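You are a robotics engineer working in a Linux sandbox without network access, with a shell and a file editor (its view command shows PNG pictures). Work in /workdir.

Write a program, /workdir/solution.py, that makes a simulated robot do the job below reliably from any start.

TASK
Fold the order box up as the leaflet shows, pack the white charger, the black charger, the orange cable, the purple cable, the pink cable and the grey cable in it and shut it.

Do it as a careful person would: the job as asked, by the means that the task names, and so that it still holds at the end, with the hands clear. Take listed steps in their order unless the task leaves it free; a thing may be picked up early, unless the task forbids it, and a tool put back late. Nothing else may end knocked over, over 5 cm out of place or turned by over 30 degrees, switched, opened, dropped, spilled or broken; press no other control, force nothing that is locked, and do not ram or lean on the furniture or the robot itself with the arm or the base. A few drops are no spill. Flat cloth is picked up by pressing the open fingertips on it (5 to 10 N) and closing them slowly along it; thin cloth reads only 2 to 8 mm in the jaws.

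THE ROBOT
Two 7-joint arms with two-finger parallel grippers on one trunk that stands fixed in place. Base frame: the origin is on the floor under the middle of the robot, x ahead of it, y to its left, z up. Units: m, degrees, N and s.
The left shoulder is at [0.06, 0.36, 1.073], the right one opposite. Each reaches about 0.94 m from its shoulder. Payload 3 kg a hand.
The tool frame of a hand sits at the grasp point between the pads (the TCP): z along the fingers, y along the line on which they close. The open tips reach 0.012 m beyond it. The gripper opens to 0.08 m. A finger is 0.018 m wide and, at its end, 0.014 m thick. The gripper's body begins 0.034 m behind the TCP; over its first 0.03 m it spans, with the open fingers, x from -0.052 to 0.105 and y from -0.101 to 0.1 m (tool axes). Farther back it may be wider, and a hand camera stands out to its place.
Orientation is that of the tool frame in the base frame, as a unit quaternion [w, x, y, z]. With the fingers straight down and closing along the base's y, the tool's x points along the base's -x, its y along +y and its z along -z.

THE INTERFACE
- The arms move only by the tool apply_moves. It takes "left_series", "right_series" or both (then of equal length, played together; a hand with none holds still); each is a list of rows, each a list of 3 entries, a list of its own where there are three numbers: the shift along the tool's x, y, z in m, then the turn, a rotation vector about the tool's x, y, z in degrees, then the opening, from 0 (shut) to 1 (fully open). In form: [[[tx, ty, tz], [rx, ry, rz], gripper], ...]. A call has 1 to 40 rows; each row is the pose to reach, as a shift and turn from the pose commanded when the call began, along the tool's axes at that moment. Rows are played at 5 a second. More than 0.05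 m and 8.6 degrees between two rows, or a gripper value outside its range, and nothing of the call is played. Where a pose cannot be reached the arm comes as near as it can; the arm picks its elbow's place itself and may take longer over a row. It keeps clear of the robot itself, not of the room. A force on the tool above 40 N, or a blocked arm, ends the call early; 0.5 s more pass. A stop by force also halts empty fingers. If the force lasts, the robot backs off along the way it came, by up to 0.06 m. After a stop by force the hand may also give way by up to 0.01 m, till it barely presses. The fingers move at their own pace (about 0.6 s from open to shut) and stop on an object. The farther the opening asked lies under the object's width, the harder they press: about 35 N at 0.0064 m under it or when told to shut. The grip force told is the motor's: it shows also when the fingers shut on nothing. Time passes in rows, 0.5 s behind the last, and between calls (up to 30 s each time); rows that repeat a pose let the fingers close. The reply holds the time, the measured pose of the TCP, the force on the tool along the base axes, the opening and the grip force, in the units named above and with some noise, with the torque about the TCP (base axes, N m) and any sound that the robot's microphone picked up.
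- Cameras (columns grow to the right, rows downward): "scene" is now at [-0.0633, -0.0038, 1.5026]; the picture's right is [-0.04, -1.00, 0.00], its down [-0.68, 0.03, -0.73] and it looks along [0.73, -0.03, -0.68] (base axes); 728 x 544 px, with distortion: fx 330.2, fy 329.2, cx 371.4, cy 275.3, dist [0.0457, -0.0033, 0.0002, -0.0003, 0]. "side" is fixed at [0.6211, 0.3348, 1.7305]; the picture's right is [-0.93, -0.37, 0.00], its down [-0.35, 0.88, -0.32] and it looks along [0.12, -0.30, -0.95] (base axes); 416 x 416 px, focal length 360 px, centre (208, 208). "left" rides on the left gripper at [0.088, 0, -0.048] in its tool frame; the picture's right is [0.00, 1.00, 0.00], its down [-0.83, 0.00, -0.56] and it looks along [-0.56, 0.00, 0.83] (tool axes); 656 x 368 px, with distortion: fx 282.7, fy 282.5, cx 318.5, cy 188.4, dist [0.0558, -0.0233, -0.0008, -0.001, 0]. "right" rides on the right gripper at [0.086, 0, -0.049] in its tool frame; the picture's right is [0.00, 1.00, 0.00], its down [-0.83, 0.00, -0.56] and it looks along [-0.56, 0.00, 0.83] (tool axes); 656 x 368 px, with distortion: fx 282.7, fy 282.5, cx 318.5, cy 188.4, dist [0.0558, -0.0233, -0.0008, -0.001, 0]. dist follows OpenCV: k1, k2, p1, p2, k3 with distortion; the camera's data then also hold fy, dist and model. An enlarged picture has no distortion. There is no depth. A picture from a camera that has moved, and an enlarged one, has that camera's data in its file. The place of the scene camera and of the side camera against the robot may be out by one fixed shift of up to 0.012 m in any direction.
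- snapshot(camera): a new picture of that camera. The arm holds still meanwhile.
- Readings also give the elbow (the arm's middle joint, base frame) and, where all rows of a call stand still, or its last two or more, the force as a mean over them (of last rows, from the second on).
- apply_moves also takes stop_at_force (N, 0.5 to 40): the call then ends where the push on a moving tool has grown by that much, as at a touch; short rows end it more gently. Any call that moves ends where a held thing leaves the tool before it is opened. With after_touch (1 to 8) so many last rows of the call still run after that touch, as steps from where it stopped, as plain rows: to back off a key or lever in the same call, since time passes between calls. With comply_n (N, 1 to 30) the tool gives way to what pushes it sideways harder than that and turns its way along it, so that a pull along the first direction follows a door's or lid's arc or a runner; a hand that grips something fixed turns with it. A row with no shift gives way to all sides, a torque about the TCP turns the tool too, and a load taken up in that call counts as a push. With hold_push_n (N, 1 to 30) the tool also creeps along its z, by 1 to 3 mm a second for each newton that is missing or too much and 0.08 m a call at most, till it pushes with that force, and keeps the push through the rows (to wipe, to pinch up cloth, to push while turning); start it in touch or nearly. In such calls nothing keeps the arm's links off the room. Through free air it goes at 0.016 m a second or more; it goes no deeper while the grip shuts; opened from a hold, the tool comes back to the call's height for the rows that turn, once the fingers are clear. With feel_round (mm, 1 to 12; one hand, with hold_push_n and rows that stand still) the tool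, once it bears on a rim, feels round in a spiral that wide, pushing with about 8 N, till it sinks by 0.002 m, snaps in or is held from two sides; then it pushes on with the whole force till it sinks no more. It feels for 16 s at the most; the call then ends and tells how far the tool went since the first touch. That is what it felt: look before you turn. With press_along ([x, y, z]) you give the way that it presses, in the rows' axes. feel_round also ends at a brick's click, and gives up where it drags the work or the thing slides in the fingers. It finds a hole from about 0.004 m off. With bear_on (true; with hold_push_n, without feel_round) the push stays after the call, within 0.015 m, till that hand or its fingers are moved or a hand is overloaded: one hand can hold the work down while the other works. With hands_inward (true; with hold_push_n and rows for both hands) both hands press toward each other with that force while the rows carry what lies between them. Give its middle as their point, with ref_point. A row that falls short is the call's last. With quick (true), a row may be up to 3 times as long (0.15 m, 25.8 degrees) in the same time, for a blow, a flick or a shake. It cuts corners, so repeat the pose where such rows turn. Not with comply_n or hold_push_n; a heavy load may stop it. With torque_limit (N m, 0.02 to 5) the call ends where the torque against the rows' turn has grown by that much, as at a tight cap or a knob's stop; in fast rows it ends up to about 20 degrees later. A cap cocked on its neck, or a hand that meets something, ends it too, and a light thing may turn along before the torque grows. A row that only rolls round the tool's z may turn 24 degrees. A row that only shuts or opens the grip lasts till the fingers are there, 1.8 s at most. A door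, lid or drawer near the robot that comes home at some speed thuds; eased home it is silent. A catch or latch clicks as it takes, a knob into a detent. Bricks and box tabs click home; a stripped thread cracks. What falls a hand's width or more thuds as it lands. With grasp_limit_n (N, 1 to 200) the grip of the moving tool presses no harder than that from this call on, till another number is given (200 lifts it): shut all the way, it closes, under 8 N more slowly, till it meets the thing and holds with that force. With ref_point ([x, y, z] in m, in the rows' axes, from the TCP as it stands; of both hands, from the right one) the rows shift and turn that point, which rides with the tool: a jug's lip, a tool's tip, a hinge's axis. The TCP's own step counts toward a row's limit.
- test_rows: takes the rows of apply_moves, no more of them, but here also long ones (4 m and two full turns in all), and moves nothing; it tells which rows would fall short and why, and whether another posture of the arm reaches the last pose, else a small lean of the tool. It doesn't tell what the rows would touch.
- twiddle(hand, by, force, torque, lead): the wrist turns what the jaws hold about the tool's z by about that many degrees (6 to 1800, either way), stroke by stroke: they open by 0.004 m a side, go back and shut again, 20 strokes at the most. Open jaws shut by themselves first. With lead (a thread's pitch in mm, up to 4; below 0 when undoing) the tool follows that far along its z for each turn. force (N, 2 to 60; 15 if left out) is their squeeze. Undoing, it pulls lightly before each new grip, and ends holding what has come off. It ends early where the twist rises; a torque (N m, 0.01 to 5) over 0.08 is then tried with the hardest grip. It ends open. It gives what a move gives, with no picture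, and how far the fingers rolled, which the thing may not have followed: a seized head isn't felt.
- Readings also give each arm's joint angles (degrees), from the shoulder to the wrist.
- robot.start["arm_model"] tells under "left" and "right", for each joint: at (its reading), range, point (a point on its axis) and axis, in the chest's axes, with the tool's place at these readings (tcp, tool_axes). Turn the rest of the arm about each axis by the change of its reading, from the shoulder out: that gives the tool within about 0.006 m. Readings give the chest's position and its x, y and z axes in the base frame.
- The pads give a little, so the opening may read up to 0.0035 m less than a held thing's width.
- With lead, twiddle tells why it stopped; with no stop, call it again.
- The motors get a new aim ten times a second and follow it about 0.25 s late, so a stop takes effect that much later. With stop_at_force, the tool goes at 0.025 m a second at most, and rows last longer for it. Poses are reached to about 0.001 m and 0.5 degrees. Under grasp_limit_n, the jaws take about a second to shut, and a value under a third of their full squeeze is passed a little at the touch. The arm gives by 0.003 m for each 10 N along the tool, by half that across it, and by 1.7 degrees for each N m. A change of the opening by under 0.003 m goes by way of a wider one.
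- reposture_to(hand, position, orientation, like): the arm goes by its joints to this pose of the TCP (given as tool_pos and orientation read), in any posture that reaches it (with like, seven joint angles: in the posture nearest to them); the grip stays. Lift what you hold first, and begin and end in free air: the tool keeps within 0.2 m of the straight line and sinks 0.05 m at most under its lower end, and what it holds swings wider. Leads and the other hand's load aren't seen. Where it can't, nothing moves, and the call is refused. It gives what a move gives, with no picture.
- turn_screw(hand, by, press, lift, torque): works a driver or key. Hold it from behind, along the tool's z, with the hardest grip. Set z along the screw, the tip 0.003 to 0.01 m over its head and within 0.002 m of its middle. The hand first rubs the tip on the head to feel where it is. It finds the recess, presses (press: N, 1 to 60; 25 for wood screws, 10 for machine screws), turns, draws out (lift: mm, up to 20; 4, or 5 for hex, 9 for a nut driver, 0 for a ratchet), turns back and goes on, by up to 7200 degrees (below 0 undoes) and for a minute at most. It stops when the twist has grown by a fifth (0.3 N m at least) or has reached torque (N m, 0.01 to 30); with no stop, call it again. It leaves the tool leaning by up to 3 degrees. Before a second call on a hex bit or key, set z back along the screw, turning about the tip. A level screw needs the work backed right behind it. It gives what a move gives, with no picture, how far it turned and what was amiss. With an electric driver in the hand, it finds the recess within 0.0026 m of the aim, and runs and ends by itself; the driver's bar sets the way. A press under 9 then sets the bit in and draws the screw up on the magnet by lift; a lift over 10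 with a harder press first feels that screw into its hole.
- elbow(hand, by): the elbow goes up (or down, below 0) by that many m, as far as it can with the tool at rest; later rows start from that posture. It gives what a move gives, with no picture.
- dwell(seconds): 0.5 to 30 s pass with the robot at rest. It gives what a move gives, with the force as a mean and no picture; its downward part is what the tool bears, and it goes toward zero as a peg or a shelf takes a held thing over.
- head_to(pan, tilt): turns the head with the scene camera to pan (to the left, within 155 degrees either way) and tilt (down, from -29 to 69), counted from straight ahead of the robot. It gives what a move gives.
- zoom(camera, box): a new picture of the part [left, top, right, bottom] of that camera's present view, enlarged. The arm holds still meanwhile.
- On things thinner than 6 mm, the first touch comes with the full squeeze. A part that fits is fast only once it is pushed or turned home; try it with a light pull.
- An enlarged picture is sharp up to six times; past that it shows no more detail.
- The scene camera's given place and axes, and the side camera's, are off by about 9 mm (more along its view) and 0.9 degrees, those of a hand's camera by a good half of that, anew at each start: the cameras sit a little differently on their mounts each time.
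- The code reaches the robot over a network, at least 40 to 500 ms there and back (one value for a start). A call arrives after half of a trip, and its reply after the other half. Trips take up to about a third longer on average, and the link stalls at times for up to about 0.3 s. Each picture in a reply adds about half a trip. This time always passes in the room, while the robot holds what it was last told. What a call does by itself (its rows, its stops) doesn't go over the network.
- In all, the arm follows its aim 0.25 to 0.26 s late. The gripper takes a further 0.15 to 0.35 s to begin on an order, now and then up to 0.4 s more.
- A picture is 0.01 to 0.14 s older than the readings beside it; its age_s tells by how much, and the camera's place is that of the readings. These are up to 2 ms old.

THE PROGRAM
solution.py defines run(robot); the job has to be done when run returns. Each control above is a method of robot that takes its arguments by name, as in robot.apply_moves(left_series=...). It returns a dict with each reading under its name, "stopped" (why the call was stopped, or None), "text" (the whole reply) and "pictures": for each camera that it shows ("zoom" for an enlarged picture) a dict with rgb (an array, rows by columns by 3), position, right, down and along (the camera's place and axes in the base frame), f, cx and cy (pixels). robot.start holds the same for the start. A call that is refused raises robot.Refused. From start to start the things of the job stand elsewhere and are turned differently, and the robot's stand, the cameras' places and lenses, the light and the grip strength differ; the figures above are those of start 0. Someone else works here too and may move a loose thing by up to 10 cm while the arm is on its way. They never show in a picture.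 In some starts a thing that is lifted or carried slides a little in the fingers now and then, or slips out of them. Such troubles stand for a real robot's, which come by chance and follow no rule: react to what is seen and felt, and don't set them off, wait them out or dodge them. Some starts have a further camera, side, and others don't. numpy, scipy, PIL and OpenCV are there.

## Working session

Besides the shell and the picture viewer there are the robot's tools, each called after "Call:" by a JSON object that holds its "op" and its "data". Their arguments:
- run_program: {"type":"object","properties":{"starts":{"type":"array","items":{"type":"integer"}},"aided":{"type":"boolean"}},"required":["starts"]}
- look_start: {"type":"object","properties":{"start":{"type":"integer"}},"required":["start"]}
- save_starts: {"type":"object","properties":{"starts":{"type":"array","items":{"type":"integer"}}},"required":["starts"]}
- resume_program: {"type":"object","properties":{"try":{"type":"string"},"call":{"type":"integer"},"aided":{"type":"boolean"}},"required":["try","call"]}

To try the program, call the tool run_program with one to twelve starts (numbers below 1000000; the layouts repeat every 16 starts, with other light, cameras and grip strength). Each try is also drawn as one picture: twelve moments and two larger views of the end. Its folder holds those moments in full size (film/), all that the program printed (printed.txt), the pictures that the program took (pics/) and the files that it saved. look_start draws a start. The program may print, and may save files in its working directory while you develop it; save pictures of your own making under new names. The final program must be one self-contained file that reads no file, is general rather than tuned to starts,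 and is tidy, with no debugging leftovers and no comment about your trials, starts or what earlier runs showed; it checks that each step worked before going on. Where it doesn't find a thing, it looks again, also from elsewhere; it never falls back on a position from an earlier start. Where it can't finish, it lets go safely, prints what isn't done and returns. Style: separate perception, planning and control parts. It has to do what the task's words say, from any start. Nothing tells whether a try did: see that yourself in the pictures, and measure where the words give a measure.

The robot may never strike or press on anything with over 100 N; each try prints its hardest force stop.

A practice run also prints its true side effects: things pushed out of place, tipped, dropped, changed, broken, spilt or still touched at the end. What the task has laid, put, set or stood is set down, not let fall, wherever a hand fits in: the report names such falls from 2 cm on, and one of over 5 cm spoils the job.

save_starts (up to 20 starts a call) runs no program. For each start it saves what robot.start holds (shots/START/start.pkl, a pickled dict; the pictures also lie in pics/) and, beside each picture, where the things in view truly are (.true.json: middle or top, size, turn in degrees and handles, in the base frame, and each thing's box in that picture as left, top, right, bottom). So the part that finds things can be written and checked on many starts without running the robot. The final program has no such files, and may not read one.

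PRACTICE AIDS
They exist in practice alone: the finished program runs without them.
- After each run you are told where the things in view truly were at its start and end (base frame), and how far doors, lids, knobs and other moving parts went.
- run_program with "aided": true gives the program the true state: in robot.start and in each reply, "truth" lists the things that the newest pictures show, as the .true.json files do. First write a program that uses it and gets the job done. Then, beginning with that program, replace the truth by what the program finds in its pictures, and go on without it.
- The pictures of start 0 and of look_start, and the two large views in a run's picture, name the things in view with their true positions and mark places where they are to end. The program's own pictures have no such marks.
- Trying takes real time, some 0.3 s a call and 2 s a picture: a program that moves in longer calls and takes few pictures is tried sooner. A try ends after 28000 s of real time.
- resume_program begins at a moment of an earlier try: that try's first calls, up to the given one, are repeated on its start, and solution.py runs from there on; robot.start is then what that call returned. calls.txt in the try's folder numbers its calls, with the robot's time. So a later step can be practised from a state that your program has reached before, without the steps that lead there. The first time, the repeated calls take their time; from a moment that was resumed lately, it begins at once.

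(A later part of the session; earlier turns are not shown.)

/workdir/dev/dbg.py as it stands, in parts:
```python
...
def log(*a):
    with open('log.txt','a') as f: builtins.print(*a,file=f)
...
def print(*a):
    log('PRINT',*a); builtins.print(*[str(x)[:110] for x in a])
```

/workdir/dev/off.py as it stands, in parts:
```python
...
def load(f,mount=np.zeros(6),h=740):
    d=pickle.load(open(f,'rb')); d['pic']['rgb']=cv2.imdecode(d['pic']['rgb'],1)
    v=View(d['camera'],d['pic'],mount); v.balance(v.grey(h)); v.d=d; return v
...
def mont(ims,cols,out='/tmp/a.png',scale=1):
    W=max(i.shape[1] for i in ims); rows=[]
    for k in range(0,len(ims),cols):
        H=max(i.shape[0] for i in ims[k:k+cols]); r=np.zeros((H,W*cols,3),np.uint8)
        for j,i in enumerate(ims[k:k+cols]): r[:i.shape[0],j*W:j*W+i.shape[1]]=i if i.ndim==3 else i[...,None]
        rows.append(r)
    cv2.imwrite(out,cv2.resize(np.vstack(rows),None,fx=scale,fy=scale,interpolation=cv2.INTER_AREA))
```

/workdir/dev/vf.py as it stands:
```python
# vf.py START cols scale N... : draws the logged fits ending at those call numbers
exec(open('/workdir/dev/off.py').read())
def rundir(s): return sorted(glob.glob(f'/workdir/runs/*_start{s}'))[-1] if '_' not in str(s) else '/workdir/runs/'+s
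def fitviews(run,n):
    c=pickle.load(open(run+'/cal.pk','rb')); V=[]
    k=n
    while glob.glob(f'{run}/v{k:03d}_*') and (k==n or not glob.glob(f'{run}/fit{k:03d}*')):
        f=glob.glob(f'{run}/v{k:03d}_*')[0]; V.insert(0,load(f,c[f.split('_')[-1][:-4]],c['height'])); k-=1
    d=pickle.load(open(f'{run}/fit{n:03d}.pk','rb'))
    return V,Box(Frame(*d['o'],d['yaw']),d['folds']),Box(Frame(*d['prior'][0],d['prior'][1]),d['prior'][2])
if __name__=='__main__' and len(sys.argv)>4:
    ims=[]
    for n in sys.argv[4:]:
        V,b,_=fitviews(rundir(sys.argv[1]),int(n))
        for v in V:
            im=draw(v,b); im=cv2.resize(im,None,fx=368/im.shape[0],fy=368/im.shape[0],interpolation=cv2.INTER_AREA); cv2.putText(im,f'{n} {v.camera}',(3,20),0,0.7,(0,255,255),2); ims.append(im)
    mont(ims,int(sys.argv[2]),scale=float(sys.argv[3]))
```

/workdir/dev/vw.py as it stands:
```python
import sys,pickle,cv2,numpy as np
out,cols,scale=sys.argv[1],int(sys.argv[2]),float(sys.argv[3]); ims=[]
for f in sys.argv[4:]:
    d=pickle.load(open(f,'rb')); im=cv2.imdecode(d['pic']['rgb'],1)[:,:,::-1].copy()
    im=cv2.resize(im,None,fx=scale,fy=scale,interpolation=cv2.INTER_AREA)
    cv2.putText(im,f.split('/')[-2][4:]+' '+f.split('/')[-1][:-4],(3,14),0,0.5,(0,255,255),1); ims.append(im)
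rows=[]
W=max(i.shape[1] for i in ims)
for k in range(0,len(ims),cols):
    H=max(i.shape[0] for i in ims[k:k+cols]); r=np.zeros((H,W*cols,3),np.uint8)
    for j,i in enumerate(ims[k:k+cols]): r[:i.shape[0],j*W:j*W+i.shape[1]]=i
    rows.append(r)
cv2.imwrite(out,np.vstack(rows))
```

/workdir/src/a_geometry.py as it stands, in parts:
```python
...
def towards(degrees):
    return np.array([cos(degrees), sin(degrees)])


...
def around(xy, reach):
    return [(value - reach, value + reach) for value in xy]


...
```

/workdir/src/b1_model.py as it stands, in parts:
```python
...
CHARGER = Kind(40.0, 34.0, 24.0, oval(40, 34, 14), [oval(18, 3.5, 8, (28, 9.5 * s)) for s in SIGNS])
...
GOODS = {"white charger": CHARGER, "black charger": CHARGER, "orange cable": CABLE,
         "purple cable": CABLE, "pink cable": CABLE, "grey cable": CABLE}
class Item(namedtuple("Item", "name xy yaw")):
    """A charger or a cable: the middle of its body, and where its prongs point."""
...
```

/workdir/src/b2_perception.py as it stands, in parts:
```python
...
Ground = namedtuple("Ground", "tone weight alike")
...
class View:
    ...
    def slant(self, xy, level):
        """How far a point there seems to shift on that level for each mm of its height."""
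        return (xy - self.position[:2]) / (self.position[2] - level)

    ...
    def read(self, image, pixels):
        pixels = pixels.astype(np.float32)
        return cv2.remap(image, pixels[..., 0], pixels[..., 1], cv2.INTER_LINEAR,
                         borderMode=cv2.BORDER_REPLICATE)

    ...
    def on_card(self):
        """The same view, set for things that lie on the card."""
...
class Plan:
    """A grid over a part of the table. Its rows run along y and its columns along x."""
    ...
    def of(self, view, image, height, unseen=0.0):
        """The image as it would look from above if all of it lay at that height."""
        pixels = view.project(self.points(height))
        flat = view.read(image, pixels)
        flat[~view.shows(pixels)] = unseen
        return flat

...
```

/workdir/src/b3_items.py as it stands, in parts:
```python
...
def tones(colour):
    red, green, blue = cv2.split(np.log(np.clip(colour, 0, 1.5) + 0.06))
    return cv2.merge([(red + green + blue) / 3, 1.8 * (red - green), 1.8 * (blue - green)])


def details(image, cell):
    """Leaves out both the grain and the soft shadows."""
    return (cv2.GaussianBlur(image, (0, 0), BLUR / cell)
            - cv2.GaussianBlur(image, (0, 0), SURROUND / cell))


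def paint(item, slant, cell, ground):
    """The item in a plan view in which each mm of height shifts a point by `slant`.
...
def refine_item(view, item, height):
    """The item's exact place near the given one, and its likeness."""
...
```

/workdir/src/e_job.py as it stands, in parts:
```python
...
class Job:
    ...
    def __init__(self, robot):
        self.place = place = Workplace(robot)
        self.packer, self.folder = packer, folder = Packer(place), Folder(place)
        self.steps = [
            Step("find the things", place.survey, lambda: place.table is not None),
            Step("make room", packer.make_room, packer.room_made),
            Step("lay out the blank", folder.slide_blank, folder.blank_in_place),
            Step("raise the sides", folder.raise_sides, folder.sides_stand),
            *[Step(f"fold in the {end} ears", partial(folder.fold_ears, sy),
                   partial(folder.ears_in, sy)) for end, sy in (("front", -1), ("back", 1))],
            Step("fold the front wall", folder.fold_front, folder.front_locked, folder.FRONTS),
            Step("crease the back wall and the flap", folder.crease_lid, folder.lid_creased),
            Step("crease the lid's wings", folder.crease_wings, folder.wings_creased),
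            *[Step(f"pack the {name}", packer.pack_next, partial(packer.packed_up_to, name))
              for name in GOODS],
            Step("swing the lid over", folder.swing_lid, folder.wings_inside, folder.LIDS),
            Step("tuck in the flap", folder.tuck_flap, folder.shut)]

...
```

```bash
cd /workdir; cp -r src /tmp/src_059; cat > dev/ends <<'EOF'
#!/bin/bash
# ends RUNNO : last scene picture of each start
cd /workdir; f=""; for d in runs/$1_start*; do f="$f $(ls $d/v*_scene.pkl | tail -1)"; done; python3 dev/vw.py /tmp/a.png 4 0.42 $f
EOF
chmod +x dev/ends; dev/ends 059; cat > dev/st.py <<'EOF'
# st.py RUNGLOB : worst values for each step
import sys,glob,re,collections
import numpy as np
W=collections.defaultdict(lambda:collections.defaultdict(list))
for d in sorted(sum((glob.glob(f'/workdir/runs/{g}_*') for g in sys.argv[1:]),[])):
    s=d.split('start')[-1]; step=''; L=open(d+'/log.txt').read().split('\n')
    for i,l in enumerate(L):
        if l.startswith('=='): step=re.sub(r'pack the.*','pack',l[3:].split(' @')[0])
        if 'FIT' in l and 'FIT' not in L[i+1] and step!='find the things':
            m=re.search(r'FIT (\S+) q(\S+).*err \[\s*(\S+)\s+(\S+)\s*\] (\S+)(.*)',l)
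            if not m: continue
            k=step[:22]+' '+m[1]; W[k]['q'].append((-float(m[2]),s))
            for n,j in (('x',3),('y',4),('a',5)): W[k][n].append((abs(float(m[j])),s))
            for n,a,b in re.findall(r'(\w+):(-?\d+)/(-?\d+)',m[6]): W[k][n].append((abs(int(a)-int(b)),s))
for k,v in W.items(): print(k,' '.join(f'{n}={abs(max(x)[0])}({max(x)[1]})' for n,x in v.items()))
EOF
python3 dev/st.py 059; dev/lg 30 '== fold the front' | sed -n '8,15p' | cut -c1-150; dev/lg 31 '== pack the grey' | sed -n '10,34p' | cut -c1-170
```

```text
make room s q=0.94(25) x=0.1(25) y=0.8(25) a=0.7(25)
lay out the blank l+r q=0.81(26) x=0.9(25) y=1.3(25) a=0.6(31)
raise the sides l+r q=0.97(31) x=0.7(30) y=1.0(31) a=0.7(30) LS=4(35) RS=8(28)
fold in the front ears l+r q=0.94(27) x=0.8(26) y=0.6(25) a=0.8(27) LS=3(35) RS=9(27) LFE=5(35) RFE=2(31)
fold in the back ears l+r q=0.97(28) x=1.1(26) y=1.0(26) a=0.6(26) LS=2(26) RS=2(31) LBE=4(35) RBE=4(35)
fold the front wall l+r q=0.97(26) x=1.0(25) y=1.4(35) a=0.6(29)
crease the back wall a s q=0.71(31) x=1.5(27) y=2.6(27) a=0.6(27) BW=32(27)
crease the lid's wings l+r+s q=0.74(27) x=1.6(27) y=2.6(27) a=0.6(27) BW=2(27)
crease the lid's wings s q=0.7(27) x=1.8(27) y=2.3(27) a=0.9(27) BW=2(27) LW=1(35) RW=5(27)
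pack r+s q=0.54(26) x=2.5(27) y=2.0(27) a=1.6(27)
swing the lid over s q=0.7(27) x=1.1(35) y=2.7(27) a=0.9(27) BW=2(30)
swing the lid over l+r+s q=0.59(27) x=2.2(27) y=3.2(27) a=0.9(25) BW=2(27) LID=3(27) LW=5(30) RW=4(27)
tuck in the flap l+r+s q=0.72(25) x=2.1(27) y=2.5(25) a=0.4(30) LID=1(35)
tuck in the flap s q=0.73(27) x=1.8(29) y=2.5(25) a=0.7(27) LID=2(35)
pack s q=0.65(31) x=1.2(31) y=2.4(27) a=0.9(27)
131 t357 fold_front:1812 B623,44,19 LS=87 RS=86 LBE=126 RBE=128 WT=32 IW=4 | l:1,56,18 F1,3,24 g0.2 r:-3,-221,24 g30.1
132 t366 fold_front:1813 B623,44,19 LFE=95 RFE=97 LBE=127 RBE=125 WT=72 IW=23 | l:1,56,18 F0,3,25 g0.2 r:-1,-72,56 F1,0,5 g56.1
133 t369 fold_front:1813 B623,45,20 LBE=103 RBE=94 WT=68 IW=76 | l:2,55,18 F0,0,3 g0.2 r:-2,-78,41 g26.2
 !! ['stopped in row 8 (right hand): the held thing left the tool
134 t371 fold_front:1813 B623,45,19 LBE=102 WT=69 IW=96 | l:2,55,18 F2,5,26 g0.2 r:0,-83,39 F1,-4,7 g18.8
135 t373 fold_front:1814 B622,43,20 WT=69 IW=94 | l:4,134,81
136 t376 fold_front:1815 B623,44,19 WT=65 IW=95 | r:-2,-77,31 F0,0,3 g22.8
137 t379 fold_front:1817 B624,45,18 WT=68 IW=112 | r:-2,-83,31 g9
261 t673 pick:1582 B639,50,71 | r:-333,-205,49 g26.6
262 t678 bring:1589 B639,50,71 BW=28 | r:-69,-8,81 g0.1
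 !! ['stopped in row 20 (right hand): the held thing left the tool
PRINT Trouble while trying to pack the grey cable: stopped in row 20 (right hand): the held thing left the tool
263 t680 let_go:1411 B639,50,71 BW=28 | r:-70,-9,142 g0.1
264 t686 park:1403 B639,50,71 | r:-734,76,314
 FIT s q0.65 [638.2 49. 740.2] 71.5 err [-1.2 0.4] 0.5 
 ITEMS s gre:0.82[1. -1.]0
267 t692 look_into_box:1468 B639,50,71 | r:-2,11,179
 FIT r+s q0.64 [640.2 49.8 740.2] 71.6 err [0.2 -1.2] 0.6 
 ITEMS rC bla:MISS ora:0.57[1. -2.]0 pin:0.78[2. -2.]-1 pur:0.82[1. -3.]1 whi:0.75[4. -0.]-1
270 t700 park:1403 B639,50,71 | r:-734,76,313
 ITEMS s bla:MISS
 ITEMS sC bla:MISS
272 t707 pack:1659 B639,50,71 BW=28 | r:-17,35,58 g0.2
273 t710 pack:1660 B639,50,71 BW=28 | r:-17,34,22 g0.2
274 t715 pack:1661 B639,50,71 BW=28 | r:-17,34,23 g50.1
275 t718 aim:1565 B639,50,71 BW=28 LW=50 | r:-188,-4,164
 ITEMS r gre:0.82[1. -1.]-2
277 t721 pick:1576 B639,50,71 BW=28 | r:-135,-58,80 g37.1
278 t725 pick:1578 B639,50,71 BW=28 | r:-136,-58,18 g37.1
279 t727 pick:1581 B639,50,71 BW=28 | r:-136,-58,18 g26.5
280 t729 pick:1582 B639,50,71 BW=28 | r:-135,-57,80 g26.5
281 t732 bring:1589 B639,50,71 BW=28 | r:-16,40,83 g26.5
282 t737 bring:1590 B639,50,71 BW=28 | r:-17,39,21 g26.5
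```

View /tmp/a.png

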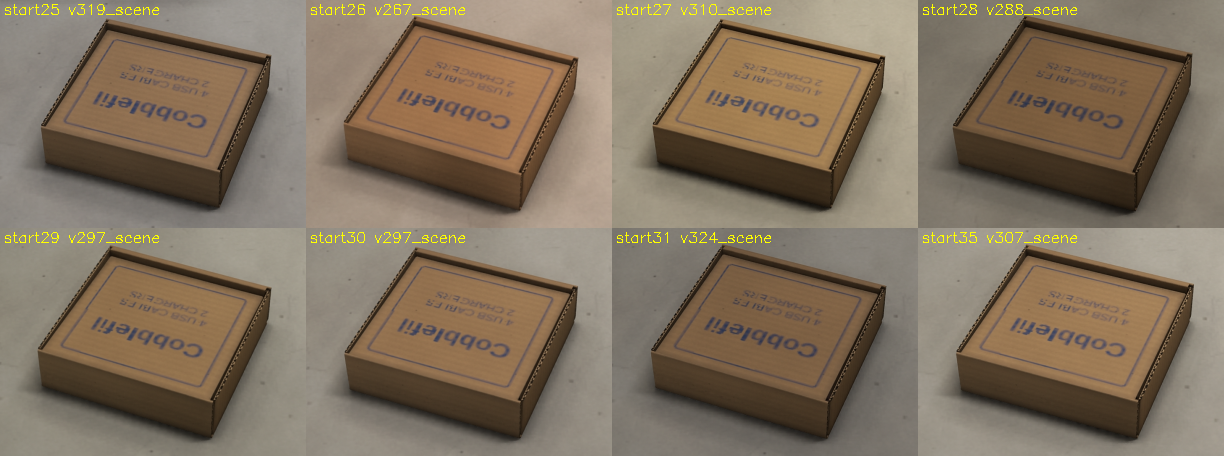

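```bash
cd /workdir; grep -B2 -A3 'LFE=17' runs/059_start30/log.txt | cut -c1-170; dev/lg 30 '== fold in the front' | sed -n 2,12p | cut -c1-140; for s in 25 26 27 28 29 30 31 35; do grep 'ITEMS rC' runs/059_start$s/log.txt | tail -1 | sed -E 's/\[[^]]*\]-?[0-9]+//g'; done; f=""; for s in 27 29 31; do n=$(grep -E 'look_into_box.*\|right' runs/059_start$s/log.txt | tail -1 | cut -d' ' -f1); f="$f runs/059_start$s/v${n}_right.pkl"; done; python3 dev/vw.py /tmp/a.png 3 0.75 $f
```

```text
102 t260 fold_ears:1787 B629,46,19 LBE=-2 | l:1,185,16 F-1,1,13 g69.8
103 t264 fold_ears:1791 B629,46,19 LS=74 LFE=-2 LBE=-2 RBE=-5 | l:1,185,16 F0,1,12 g69.8 r:-133,-102,83 F-1,0,0 g46.0
104 t272 fold_ears:1792 B629,46,19 LS=88 LFE=172 LBE=-2 | r:-89,-45,28 F0,1,-1 g9.8
    !! ['stopped in row 36 (right hand): the held thing left the tool; the commanded pose is now the measured one']
105 t276 fold_ears:1792 B631,47,19 LS=74 LFE=93 | l:-1,184,16 F2,0,13 g69.9 r:-86,-104,82 F0,-1,0 g50.2
106 t279 fold_ears:1791 B631,47,19 RS=75 RFE=-5 LBE=-2 RBE=-5 | l:-1,184,16 F1,1,13 g69.9 r:125,-106,82 F0,0,0 g46.4
101 t259 fold_ears:1786 B629,46,19 LBE=-2 | l:1,185,26 g70
102 t260 fold_ears:1787 B629,46,19 LBE=-2 | l:1,185,16 F-1,1,13 g69.8
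103 t264 fold_ears:1791 B629,46,19 LS=74 LFE=-2 LBE=-2 RBE=-5 | l:1,185,16 F0,1,12 g69.8 r:-133,-102,83 g46
104 t272 fold_ears:1792 B629,46,19 LFE=172 LBE=-2 | r:-89,-45,28 g9.8
 !! ['stopped in row 36 (right hand): the held thing left the tool
105 t276 fold_ears:1792 B631,47,19 LS=74 LFE=93 | l:-1,184,16 F2,0,13 g69.9 r:-86,-104,82 g50.2
106 t279 fold_ears:1791 B631,47,19 RS=75 RFE=-5 LBE=-2 RBE=-5 | l:-1,184,16 F1,1,13 g69.9 r:125,-106,82 g46.4
107 t288 fold_ears:1792 B626,44,18 RS=75 RFE=122 | l:1,185,16 F-2,1,13 g69.9 r:81,-71,28 g46.4
108 t291 fold_ears:1792 B626,45,18 RS=74 | l:0,184,16 F-1,0,14 g69.9 r:84,-104,83 g49.2
109 t292 fold_ears:1794 B626,45,18 RS=74 | l:2,185,21 g69.9
110 t295 look_from_ends:1761 B626,45,18 LFE=93 RBE=-5 | l:2,184,113 g69.9 r:4,-158,114 g70.1
    ITEMS rC  bla:MISS gre:0.80 ora:0.61 pin:0.74 pur:0.81 whi:0.68
    ITEMS rC  bla:MISS gre:0.75 ora:0.59 pin:0.74 pur:0.80 whi:0.77
    ITEMS rC  bla:MISS gre:0.75 ora:0.58 pin:0.70 pur:0.84 whi:0.66
    ITEMS rC  bla:MISS gre:0.80 ora:0.57 pin:0.73 pur:0.81 whi:0.73
    ITEMS rC  bla:MISS gre:0.73 ora:0.60 pin:0.75 pur:0.80 whi:0.75
    ITEMS rC  bla:MISS gre:0.76 ora:0.59 pin:0.72 pur:0.84 whi:0.72
    ITEMS rC  bla:MISS gre:0.84 ora:0.65 pin:0.78 pur:0.84 whi:0.76
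    ITEMS rC  bla:MISS gre:0.73 ora:0.59 pin:0.74 pur:0.81 whi:0.69
```

View /tmp/a.png

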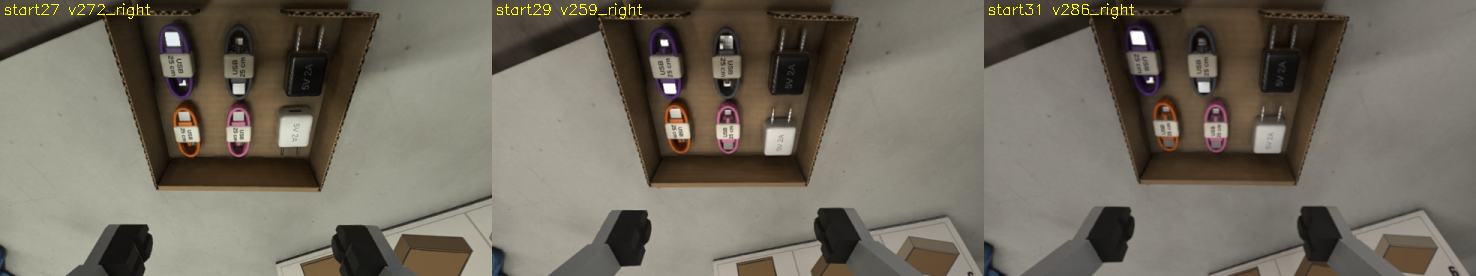

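```bash
cd /workdir; cat > dev/t9.py <<'EOF'
exec(open('/workdir/dev/vf.py').read().split("if __name__")[0])
def titem(d,n):
    t=d['truth'][n]; return Item(n,np.array(t['centre'][:2])*1000-8.5*towards(t['yaw'])*(GOODS[n] is CHARGER),t['yaw'])
ims=[]
for s in (25,27,29,30):
    run=f'/workdir/runs/059_start{s}'; c=pickle.load(open(run+'/cal.pk','rb'))
    fs=[f for f in sorted(glob.glob(run+'/v*right.pkl')) if pickle.load(open(f,'rb'))['where'][0].startswith('look_into')]
    v=load(fs[-1],c['right'],c['height']).on_card()
    it=titem(v.d,'black charger'); P=Plan(*around(it.xy,56),0.5); T=tones(P.of(v,v.colour,755))
    print(s,'ground',np.median(tones(v.colour)[v.card>0],axis=0),'black',np.median(T[90:134,90:134].reshape(-1,3),axis=0))
    ims+=[np.clip(128+110*np.hstack(cv2.split(T)),0,255).astype(np.uint8)]
    for wl in (0.3,0.5,0.7):
      for g in ((-0.38,0.36,-0.48),(-0.2,0.36,-0.48),(0,0.3,-0.4)):
        v.ground=Ground(np.array(g),np.float32([wl,1,1]),0.1)
        print(' ',wl,g,' '.join(f"{n[:3]}:{refine_item(v,titem(v.d,n),743)[1]:.2f}" for n in GOODS))
mont(ims,2)
EOF
python3 dev/t9.py | head -22
```

```text
25 ground [-0.39  0.41 -0.53] black [-1.53  0.07  0.05]
  0.3 (-0.38, 0.36, -0.48) whi:0.71 bla:0.45 ora:0.61 pur:0.80 pin:0.74 gre:0.80
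  0.3 (-0.2, 0.36, -0.48) whi:0.71 bla:0.44 ora:0.61 pur:0.80 pin:0.74 gre:0.80
  0.3 (0, 0.3, -0.4) whi:0.71 bla:0.41 ora:0.64 pur:0.78 pin:0.74 gre:0.77
  0.5 (-0.38, 0.36, -0.48) whi:0.68 bla:0.36 ora:0.61 pur:0.77 pin:0.72 gre:0.77
  0.5 (-0.2, 0.36, -0.48) whi:0.67 bla:0.38 ora:0.61 pur:0.76 pin:0.72 gre:0.77
  0.5 (0, 0.3, -0.4) whi:0.66 bla:0.41 ora:0.64 pur:0.74 pin:0.70 gre:0.74
  0.7 (-0.38, 0.36, -0.48) whi:0.65 bla:0.37 ora:0.61 pur:0.73 pin:0.69 gre:0.75
  0.7 (-0.2, 0.36, -0.48) whi:0.64 bla:0.41 ora:0.62 pur:0.72 pin:0.68 gre:0.75
  0.7 (0, 0.3, -0.4) whi:0.62 bla:0.45 ora:0.64 pur:0.70 pin:0.67 gre:0.72
27 ground [-0.39  0.37 -0.51] black [-1.4   0.05  0.01]
  0.3 (-0.38, 0.36, -0.48) whi:0.68 bla:0.44 ora:0.58 pur:0.85 pin:0.70 gre:0.74
  0.3 (-0.2, 0.36, -0.48) whi:0.68 bla:0.44 ora:0.58 pur:0.84 pin:0.70 gre:0.74
  0.3 (0, 0.3, -0.4) whi:0.70 bla:0.43 ora:0.61 pur:0.84 pin:0.69 gre:0.71
  0.5 (-0.38, 0.36, -0.48) whi:0.65 bla:0.41 ora:0.58 pur:0.82 pin:0.67 gre:0.72
  0.5 (-0.2, 0.36, -0.48) whi:0.66 bla:0.42 ora:0.58 pur:0.81 pin:0.67 gre:0.72
  0.5 (0, 0.3, -0.4) whi:0.65 bla:0.44 ora:0.61 pur:0.80 pin:0.66 gre:0.68
  0.7 (-0.38, 0.36, -0.48) whi:0.63 bla:0.41 ora:0.58 pur:0.79 pin:0.64 gre:0.71
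  0.7 (-0.2, 0.36, -0.48) whi:0.63 bla:0.44 ora:0.58 pur:0.78 pin:0.64 gre:0.70
  0.7 (0, 0.3, -0.4) whi:0.63 bla:0.47 ora:0.61 pur:0.75 pin:0.62 gre:0.66
29 ground [-0.38  0.36 -0.49] black [-1.31  0.03  0.04]
  0.3 (-0.38, 0.36, -0.48) whi:0.76 bla:0.48 ora:0.61 pur:0.80 pin:0.75 gre:0.72
```

```bash
cd /workdir; cat > dev/t9.py <<'EOF'
exec(open('/workdir/dev/vf.py').read().split("if __name__")[0])
def titem(d,n):
    t=d['truth'][n]; return Item(n,np.array(t['centre'][:2])*1000-8.5*towards(t['yaw'])*(GOODS[n] is CHARGER),t['yaw'])
ims=[]
for s in (25,27):
    run=f'/workdir/runs/059_start{s}'; c=pickle.load(open(run+'/cal.pk','rb'))
    fs=[f for f in sorted(glob.glob(run+'/v*right.pkl')) if pickle.load(open(f,'rb'))['where'][0].startswith('look_into')]
    v=load(fs[-1],c['right'],c['height']).on_card()
    for n in ('black charger',):
        it=titem(v.d,n); P=Plan(*around(it.xy,56.5),1.0); T=details(tones(P.of(v,v.colour,755))*v.ground.weight,1)
        p,w=paint(it,v.slant(it.xy,755),1.0,v.ground); print(p.shape,T.shape)
        ims+=[np.clip(128+300*np.hstack(cv2.split(x*w[...,None])),0,255).astype(np.uint8) for x in (T,p)]
mont(ims,2,scale=1.5)
EOF
python3 dev/t9.py | head -22
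```

```text
(113, 113, 3) (113, 113, 3)
(113, 113, 3) (114, 113, 3)Traceback (most recent call last):
  File "/workdir/dev/t9.py", line 12, in <module>
    ims+=[np.clip(128+300*np.hstack(cv2.split(x*w[...,None])),0,255).astype(np.uint8) for x in (T,p)]
                                              ~^~~~~~~~~~~~
ValueError: operands could not be broadcast together with shapes (114,113,3) (113,113,1) 
```

View /tmp/a.png

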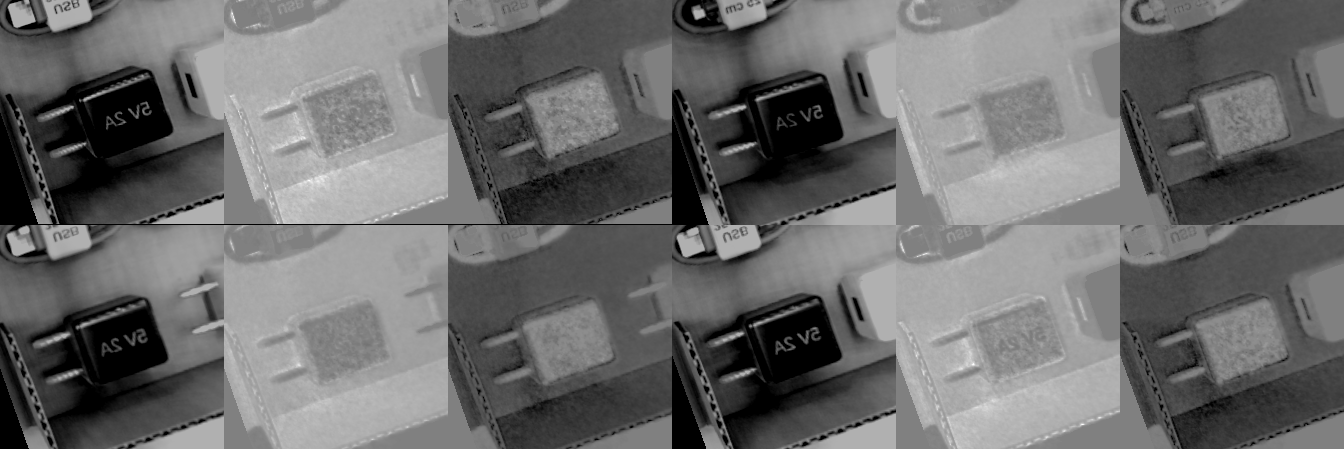

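```bash
cd /workdir && wc -l src/*.py && cat src/b3_items.py
```

```text
  127 src/a_geometry.py
  113 src/b1_model.py
  309 src/b2_perception.py
  167 src/b3_items.py
   45 src/b4_eyes.py
  265 src/c1_goods.py
  212 src/c2_folds.py
  132 src/d_control.py
  659 src/e_job.py
 2029 total
# ======================================================================================
# Perception: the goods and the table
# ======================================================================================

# Lightness, redness and blueness against the table, for the sides and for the top.
LOOKS = {"white charger": [(-0.3, 0.0, 0.0), (0.35, 0.0, 0.05)],
         "black charger": [(-1.0, 0.0, 0.0), (-0.9, 0.0, 0.05)],
         "orange cable": [(-0.85, 0.85, -1.0), (-0.45, 0.85, -1.0)],
         "purple cable": [(-0.9, 0.55, 0.95), (-0.55, 0.6, 1.0)],
         "pink cable": [(-0.55, 0.75, 0.4), (-0.15, 0.75, 0.4)],
         "grey cable": [(-0.9, 0.0, 0.05), (-0.65, 0.0, 0.05)],
         "band": [(-0.3, 0.05, -0.1), (0.4, 0.0, 0.0)]}
BLUR, SURROUND, PATCH = 1.2, 8.0, 56.0


def tones(colour):
    red, green, blue = cv2.split(np.log(np.clip(colour, 0, 1.5) + 0.06))
    return cv2.merge([(red + green + blue) / 3, 1.8 * (red - green), 1.8 * (blue - green)])


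def details(image, cell):
    """Leaves out both the grain and the soft shadows."""
    return (cv2.GaussianBlur(image, (0, 0), BLUR / cell)
            - cv2.GaussianBlur(image, (0, 0), SURROUND / cell))


def paint(item, slant, cell, ground):
    """The item in a plan view in which each mm of height shifts a point by `slant`.

    Gives its details and a weight for each cell; the plugs, which glint, count little.
    """
    half = cell * (PATCH // cell + 0.25)
    patch = Plan((-half, half + cell / 4), (-half, half + cell / 4), cell / 2)
    item, kind = item._replace(xy=np.zeros(2)), item.kind
    parts = [(item.name, kind.body, kind.height - 2)]
    if kind is CABLE:
        parts.append(("band", BAND, kind.height))
    image = np.zeros(patch.xy.shape[:2] + (3,), np.float32)
    for z in range(0, 24, 2):
        for name, outline, top in parts:
            if z <= top:
                spots = item.place(outline) + slant * (z - kind.height / 2) - patch.corner
                tone = (LOOKS[name][z == top] - ground.tone) * ground.weight
                cv2.fillConvexPoly(image, np.round(spots / patch.cell * 8).astype(np.int32),
                                   tone.tolist(), shift=3)
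    body, lift = item.place(kind.body), slant * kind.height / 2
    weight = patch.mask([np.r_[body + lift, body - lift]])
    weight = cv2.dilate(weight, disc(6 / patch.cell)).astype(np.float32)
    if kind is CABLE:
        weight -= 0.9 * patch.mask([item.place(oval(15, 14, 4, (21 * s, 0))) + 0.6 * lift
                                    for s in SIGNS])
    image, weight = (cv2.resize(a, None, fx=0.5, fy=0.5, interpolation=cv2.INTER_AREA)
                     for a in (image, weight))
    return details(image, cell), weight


def match_item(view, name, height, plan, yaws):
    """For each cell the best yaw of the item, and how alike it looks there (1 at most)."""
    level = height + GOODS[name].height / 2
    pixels = view.project(plan.points(level))
    zoom = np.linalg.norm(pixels[1:, 1:] - pixels[:-1, :-1], axis=-1).mean()
    colour = cv2.GaussianBlur(view.colour, (0, 0), float(np.clip(0.3 * zoom, 0.3, 2.0)))
    seen = details(tones(view.read(colour, pixels)) * view.ground.weight, plan.cell)
    energy = np.sum(seen ** 2, axis=2)
    slant = view.slant(plan.xy.mean((0, 1)), level)
    scores = []
    for yaw in yaws:
        pattern, weight = paint(Item(name, None, yaw), slant, plan.cell, view.ground)
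        common = sum(cv2.filter2D(a, -1, b * weight)
                     for a, b in zip(cv2.split(seen), cv2.split(pattern)))
        scores.append(2 * common / (cv2.filter2D(energy, -1, weight)
                                    + np.sum(pattern ** 2 * weight[..., None])))
    return (np.asarray(yaws, float)[np.argmax(scores, axis=0)],
            np.where(view.shows(pixels, 12), np.max(scores, axis=0), -1.0))


def peak(scores):
    return np.unravel_index(np.argmax(scores), scores.shape)


def prong_contrast(view, item, height):
    """How clearly two thin lines, light or dark, show where the prongs should be."""
    level = height + item.kind.height / 2
    patch = Plan((22, 37), (-18, 18.1), 0.5)
    pixels = view.project(np.dstack([item.place(patch.xy), patch.points(level)[..., 2]]))
    light = tones(view.read(view.colour, pixels))[..., 0]
    lines = abs(cv2.GaussianBlur(light, (0, 0), 3.0, sigmaY=1.2)
                - cv2.GaussianBlur(light, (0, 0), 3.0, sigmaY=4.0))
    lift = view.slant(item.xy, level) @ turn(Z, item.yaw)[:2, :2] * item.kind.height / 2
    body = item.kind.body * 1.18
    clear = ((1.0 - patch.mask([np.r_[body, body + lift]]))
             * (1 - 0.75 * patch.mask([np.r_[body, body - lift]])))
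    strips = [clear * patch.mask([prong]) for prong in item.kind.prongs]
    return sum(np.sum(lines * strip) / (strip.sum() + 25) for strip in strips)


def refine_item(view, item, height):
    """The item's exact place near the given one, and its likeness."""
    plan = Plan(item.xy[0] + [-64, 64], item.xy[1] + [-64, 64], 1.0)
    near = np.linalg.norm(plan.xy - item.xy, axis=-1) < 8
    options = []
    for quarter in (0, 90) if item.kind.prongs else (0,):
        yaws, scores = match_item(view, item.name, height, plan,
                                  item.yaw + quarter + np.arange(-14, 15, 2))
        at = peak(np.where(near, scores, -1.0))
        for half in (0, 180):
            option = Item(item.name, plan.xy[at], wrap(yaws[at] + half))
            prongs = prong_contrast(view, option, height) if item.kind.prongs else 0.0
            options.append((scores[at] + prongs, option, float(scores[at])))
    return max(options, key=lambda option: option[0])[1:]


def find_items(view, names, height, x_range, y_range, known=()):
    """The named items that show within the ranges, beside the known ones, with their likeness."""
    plan = Plan(np.add(x_range, (-60, 60)), np.add(y_range, (-60, 60)), 2.0)
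    free = np.zeros(plan.xy.shape[:2], bool)
    free[30:-30, 30:-30] = True
    free &= cv2.dilate(plan.mask([item.outline() for item in known]), disc(3)) == 0
    maps = {name: match_item(view, name, height, plan, range(0, 180, 15)) for name in names}
    found = {}
    while maps:
        name = max(maps, key=lambda n: np.max(maps[n][1], where=free, initial=-1.0))
        yaws, scores = maps.pop(name)
        at = peak(np.where(free, scores, -1.0))
        item, score = refine_item(view, Item(name, plan.xy[at], yaws[at]), height)
        if score > view.ground.alike and free[at]:
            found[name] = item, score
            free &= cv2.dilate(plan.mask([item.outline()]), disc(5)) == 0
    return found


class Table:
    """What else is on the table, and where its near edge runs."""

    def __init__(self, views, box, items):
        self.frame = Frame(0, 0, box.frame.origin[2])
        self.plan = plan = Plan((440, 1100), (-620, 520), 3.0)
        height = self.frame.origin[2]
        bare, other, dark = np.zeros((3,) + plan.xy.shape[:2], bool)
        for view in views:
            seen = tones(plan.of(view, cv2.GaussianBlur(view.colour, (0, 0), 0.8), height, 1.0))
            shown = view.shows(view.project(plan.points(height)), 8)
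            known = [shadow(view, outline, height) for outline in face_outlines(view, box)]
            known += [np.r_[outline, shadow(view, raised(outline, height + 24), height)]
                      for outline in map(Item.outline, items)]
            shown &= cv2.dilate(plan.mask(known), disc(5)) == 0
            light = seen[..., 0]
            odd = ((light < -0.75) | (np.linalg.norm(seen[..., 1:], axis=2) > 0.3)
                   | (abs(light - cv2.GaussianBlur(light, (0, 0), 1.6)) > 0.075))
            other |= shown & odd
            bare |= shown & ~odd
            dark |= shown & (light < -0.6)
        rows = dark[:, :60].any(axis=1) & bare[:, :70].any(axis=1)
        self.edge = plan.xy[0, 60, 0] - plan.cell * np.median(np.argmax(dark[rows, 59::-1], axis=1))
        _, labels, stats, _ = cv2.connectedComponentsWithStats(other.astype(np.uint8))
        other &= (stats[labels, cv2.CC_STAT_AREA] > 25) & (plan.xy[..., 0] > self.edge + 45)
        self.other = cv2.morphologyEx(other.astype(np.uint8), cv2.MORPH_CLOSE, disc(15))
        self.room = plan.cell * (cv2.distanceTransform(1 - self.other, cv2.DIST_L2, 5)
                                 - cv2.distanceTransform(self.other, cv2.DIST_L2, 5))

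    def clearance(self, points):
        """How far the points are from the other things on the table."""
        cells = np.round((np.asarray(points)[..., :2] - self.plan.corner) / self.plan.cell)
        cells = np.clip(cells, 0, np.array(self.room.shape[::-1]) - 1).astype(int)
        return self.room[cells[..., 1], cells[..., 0]]
```

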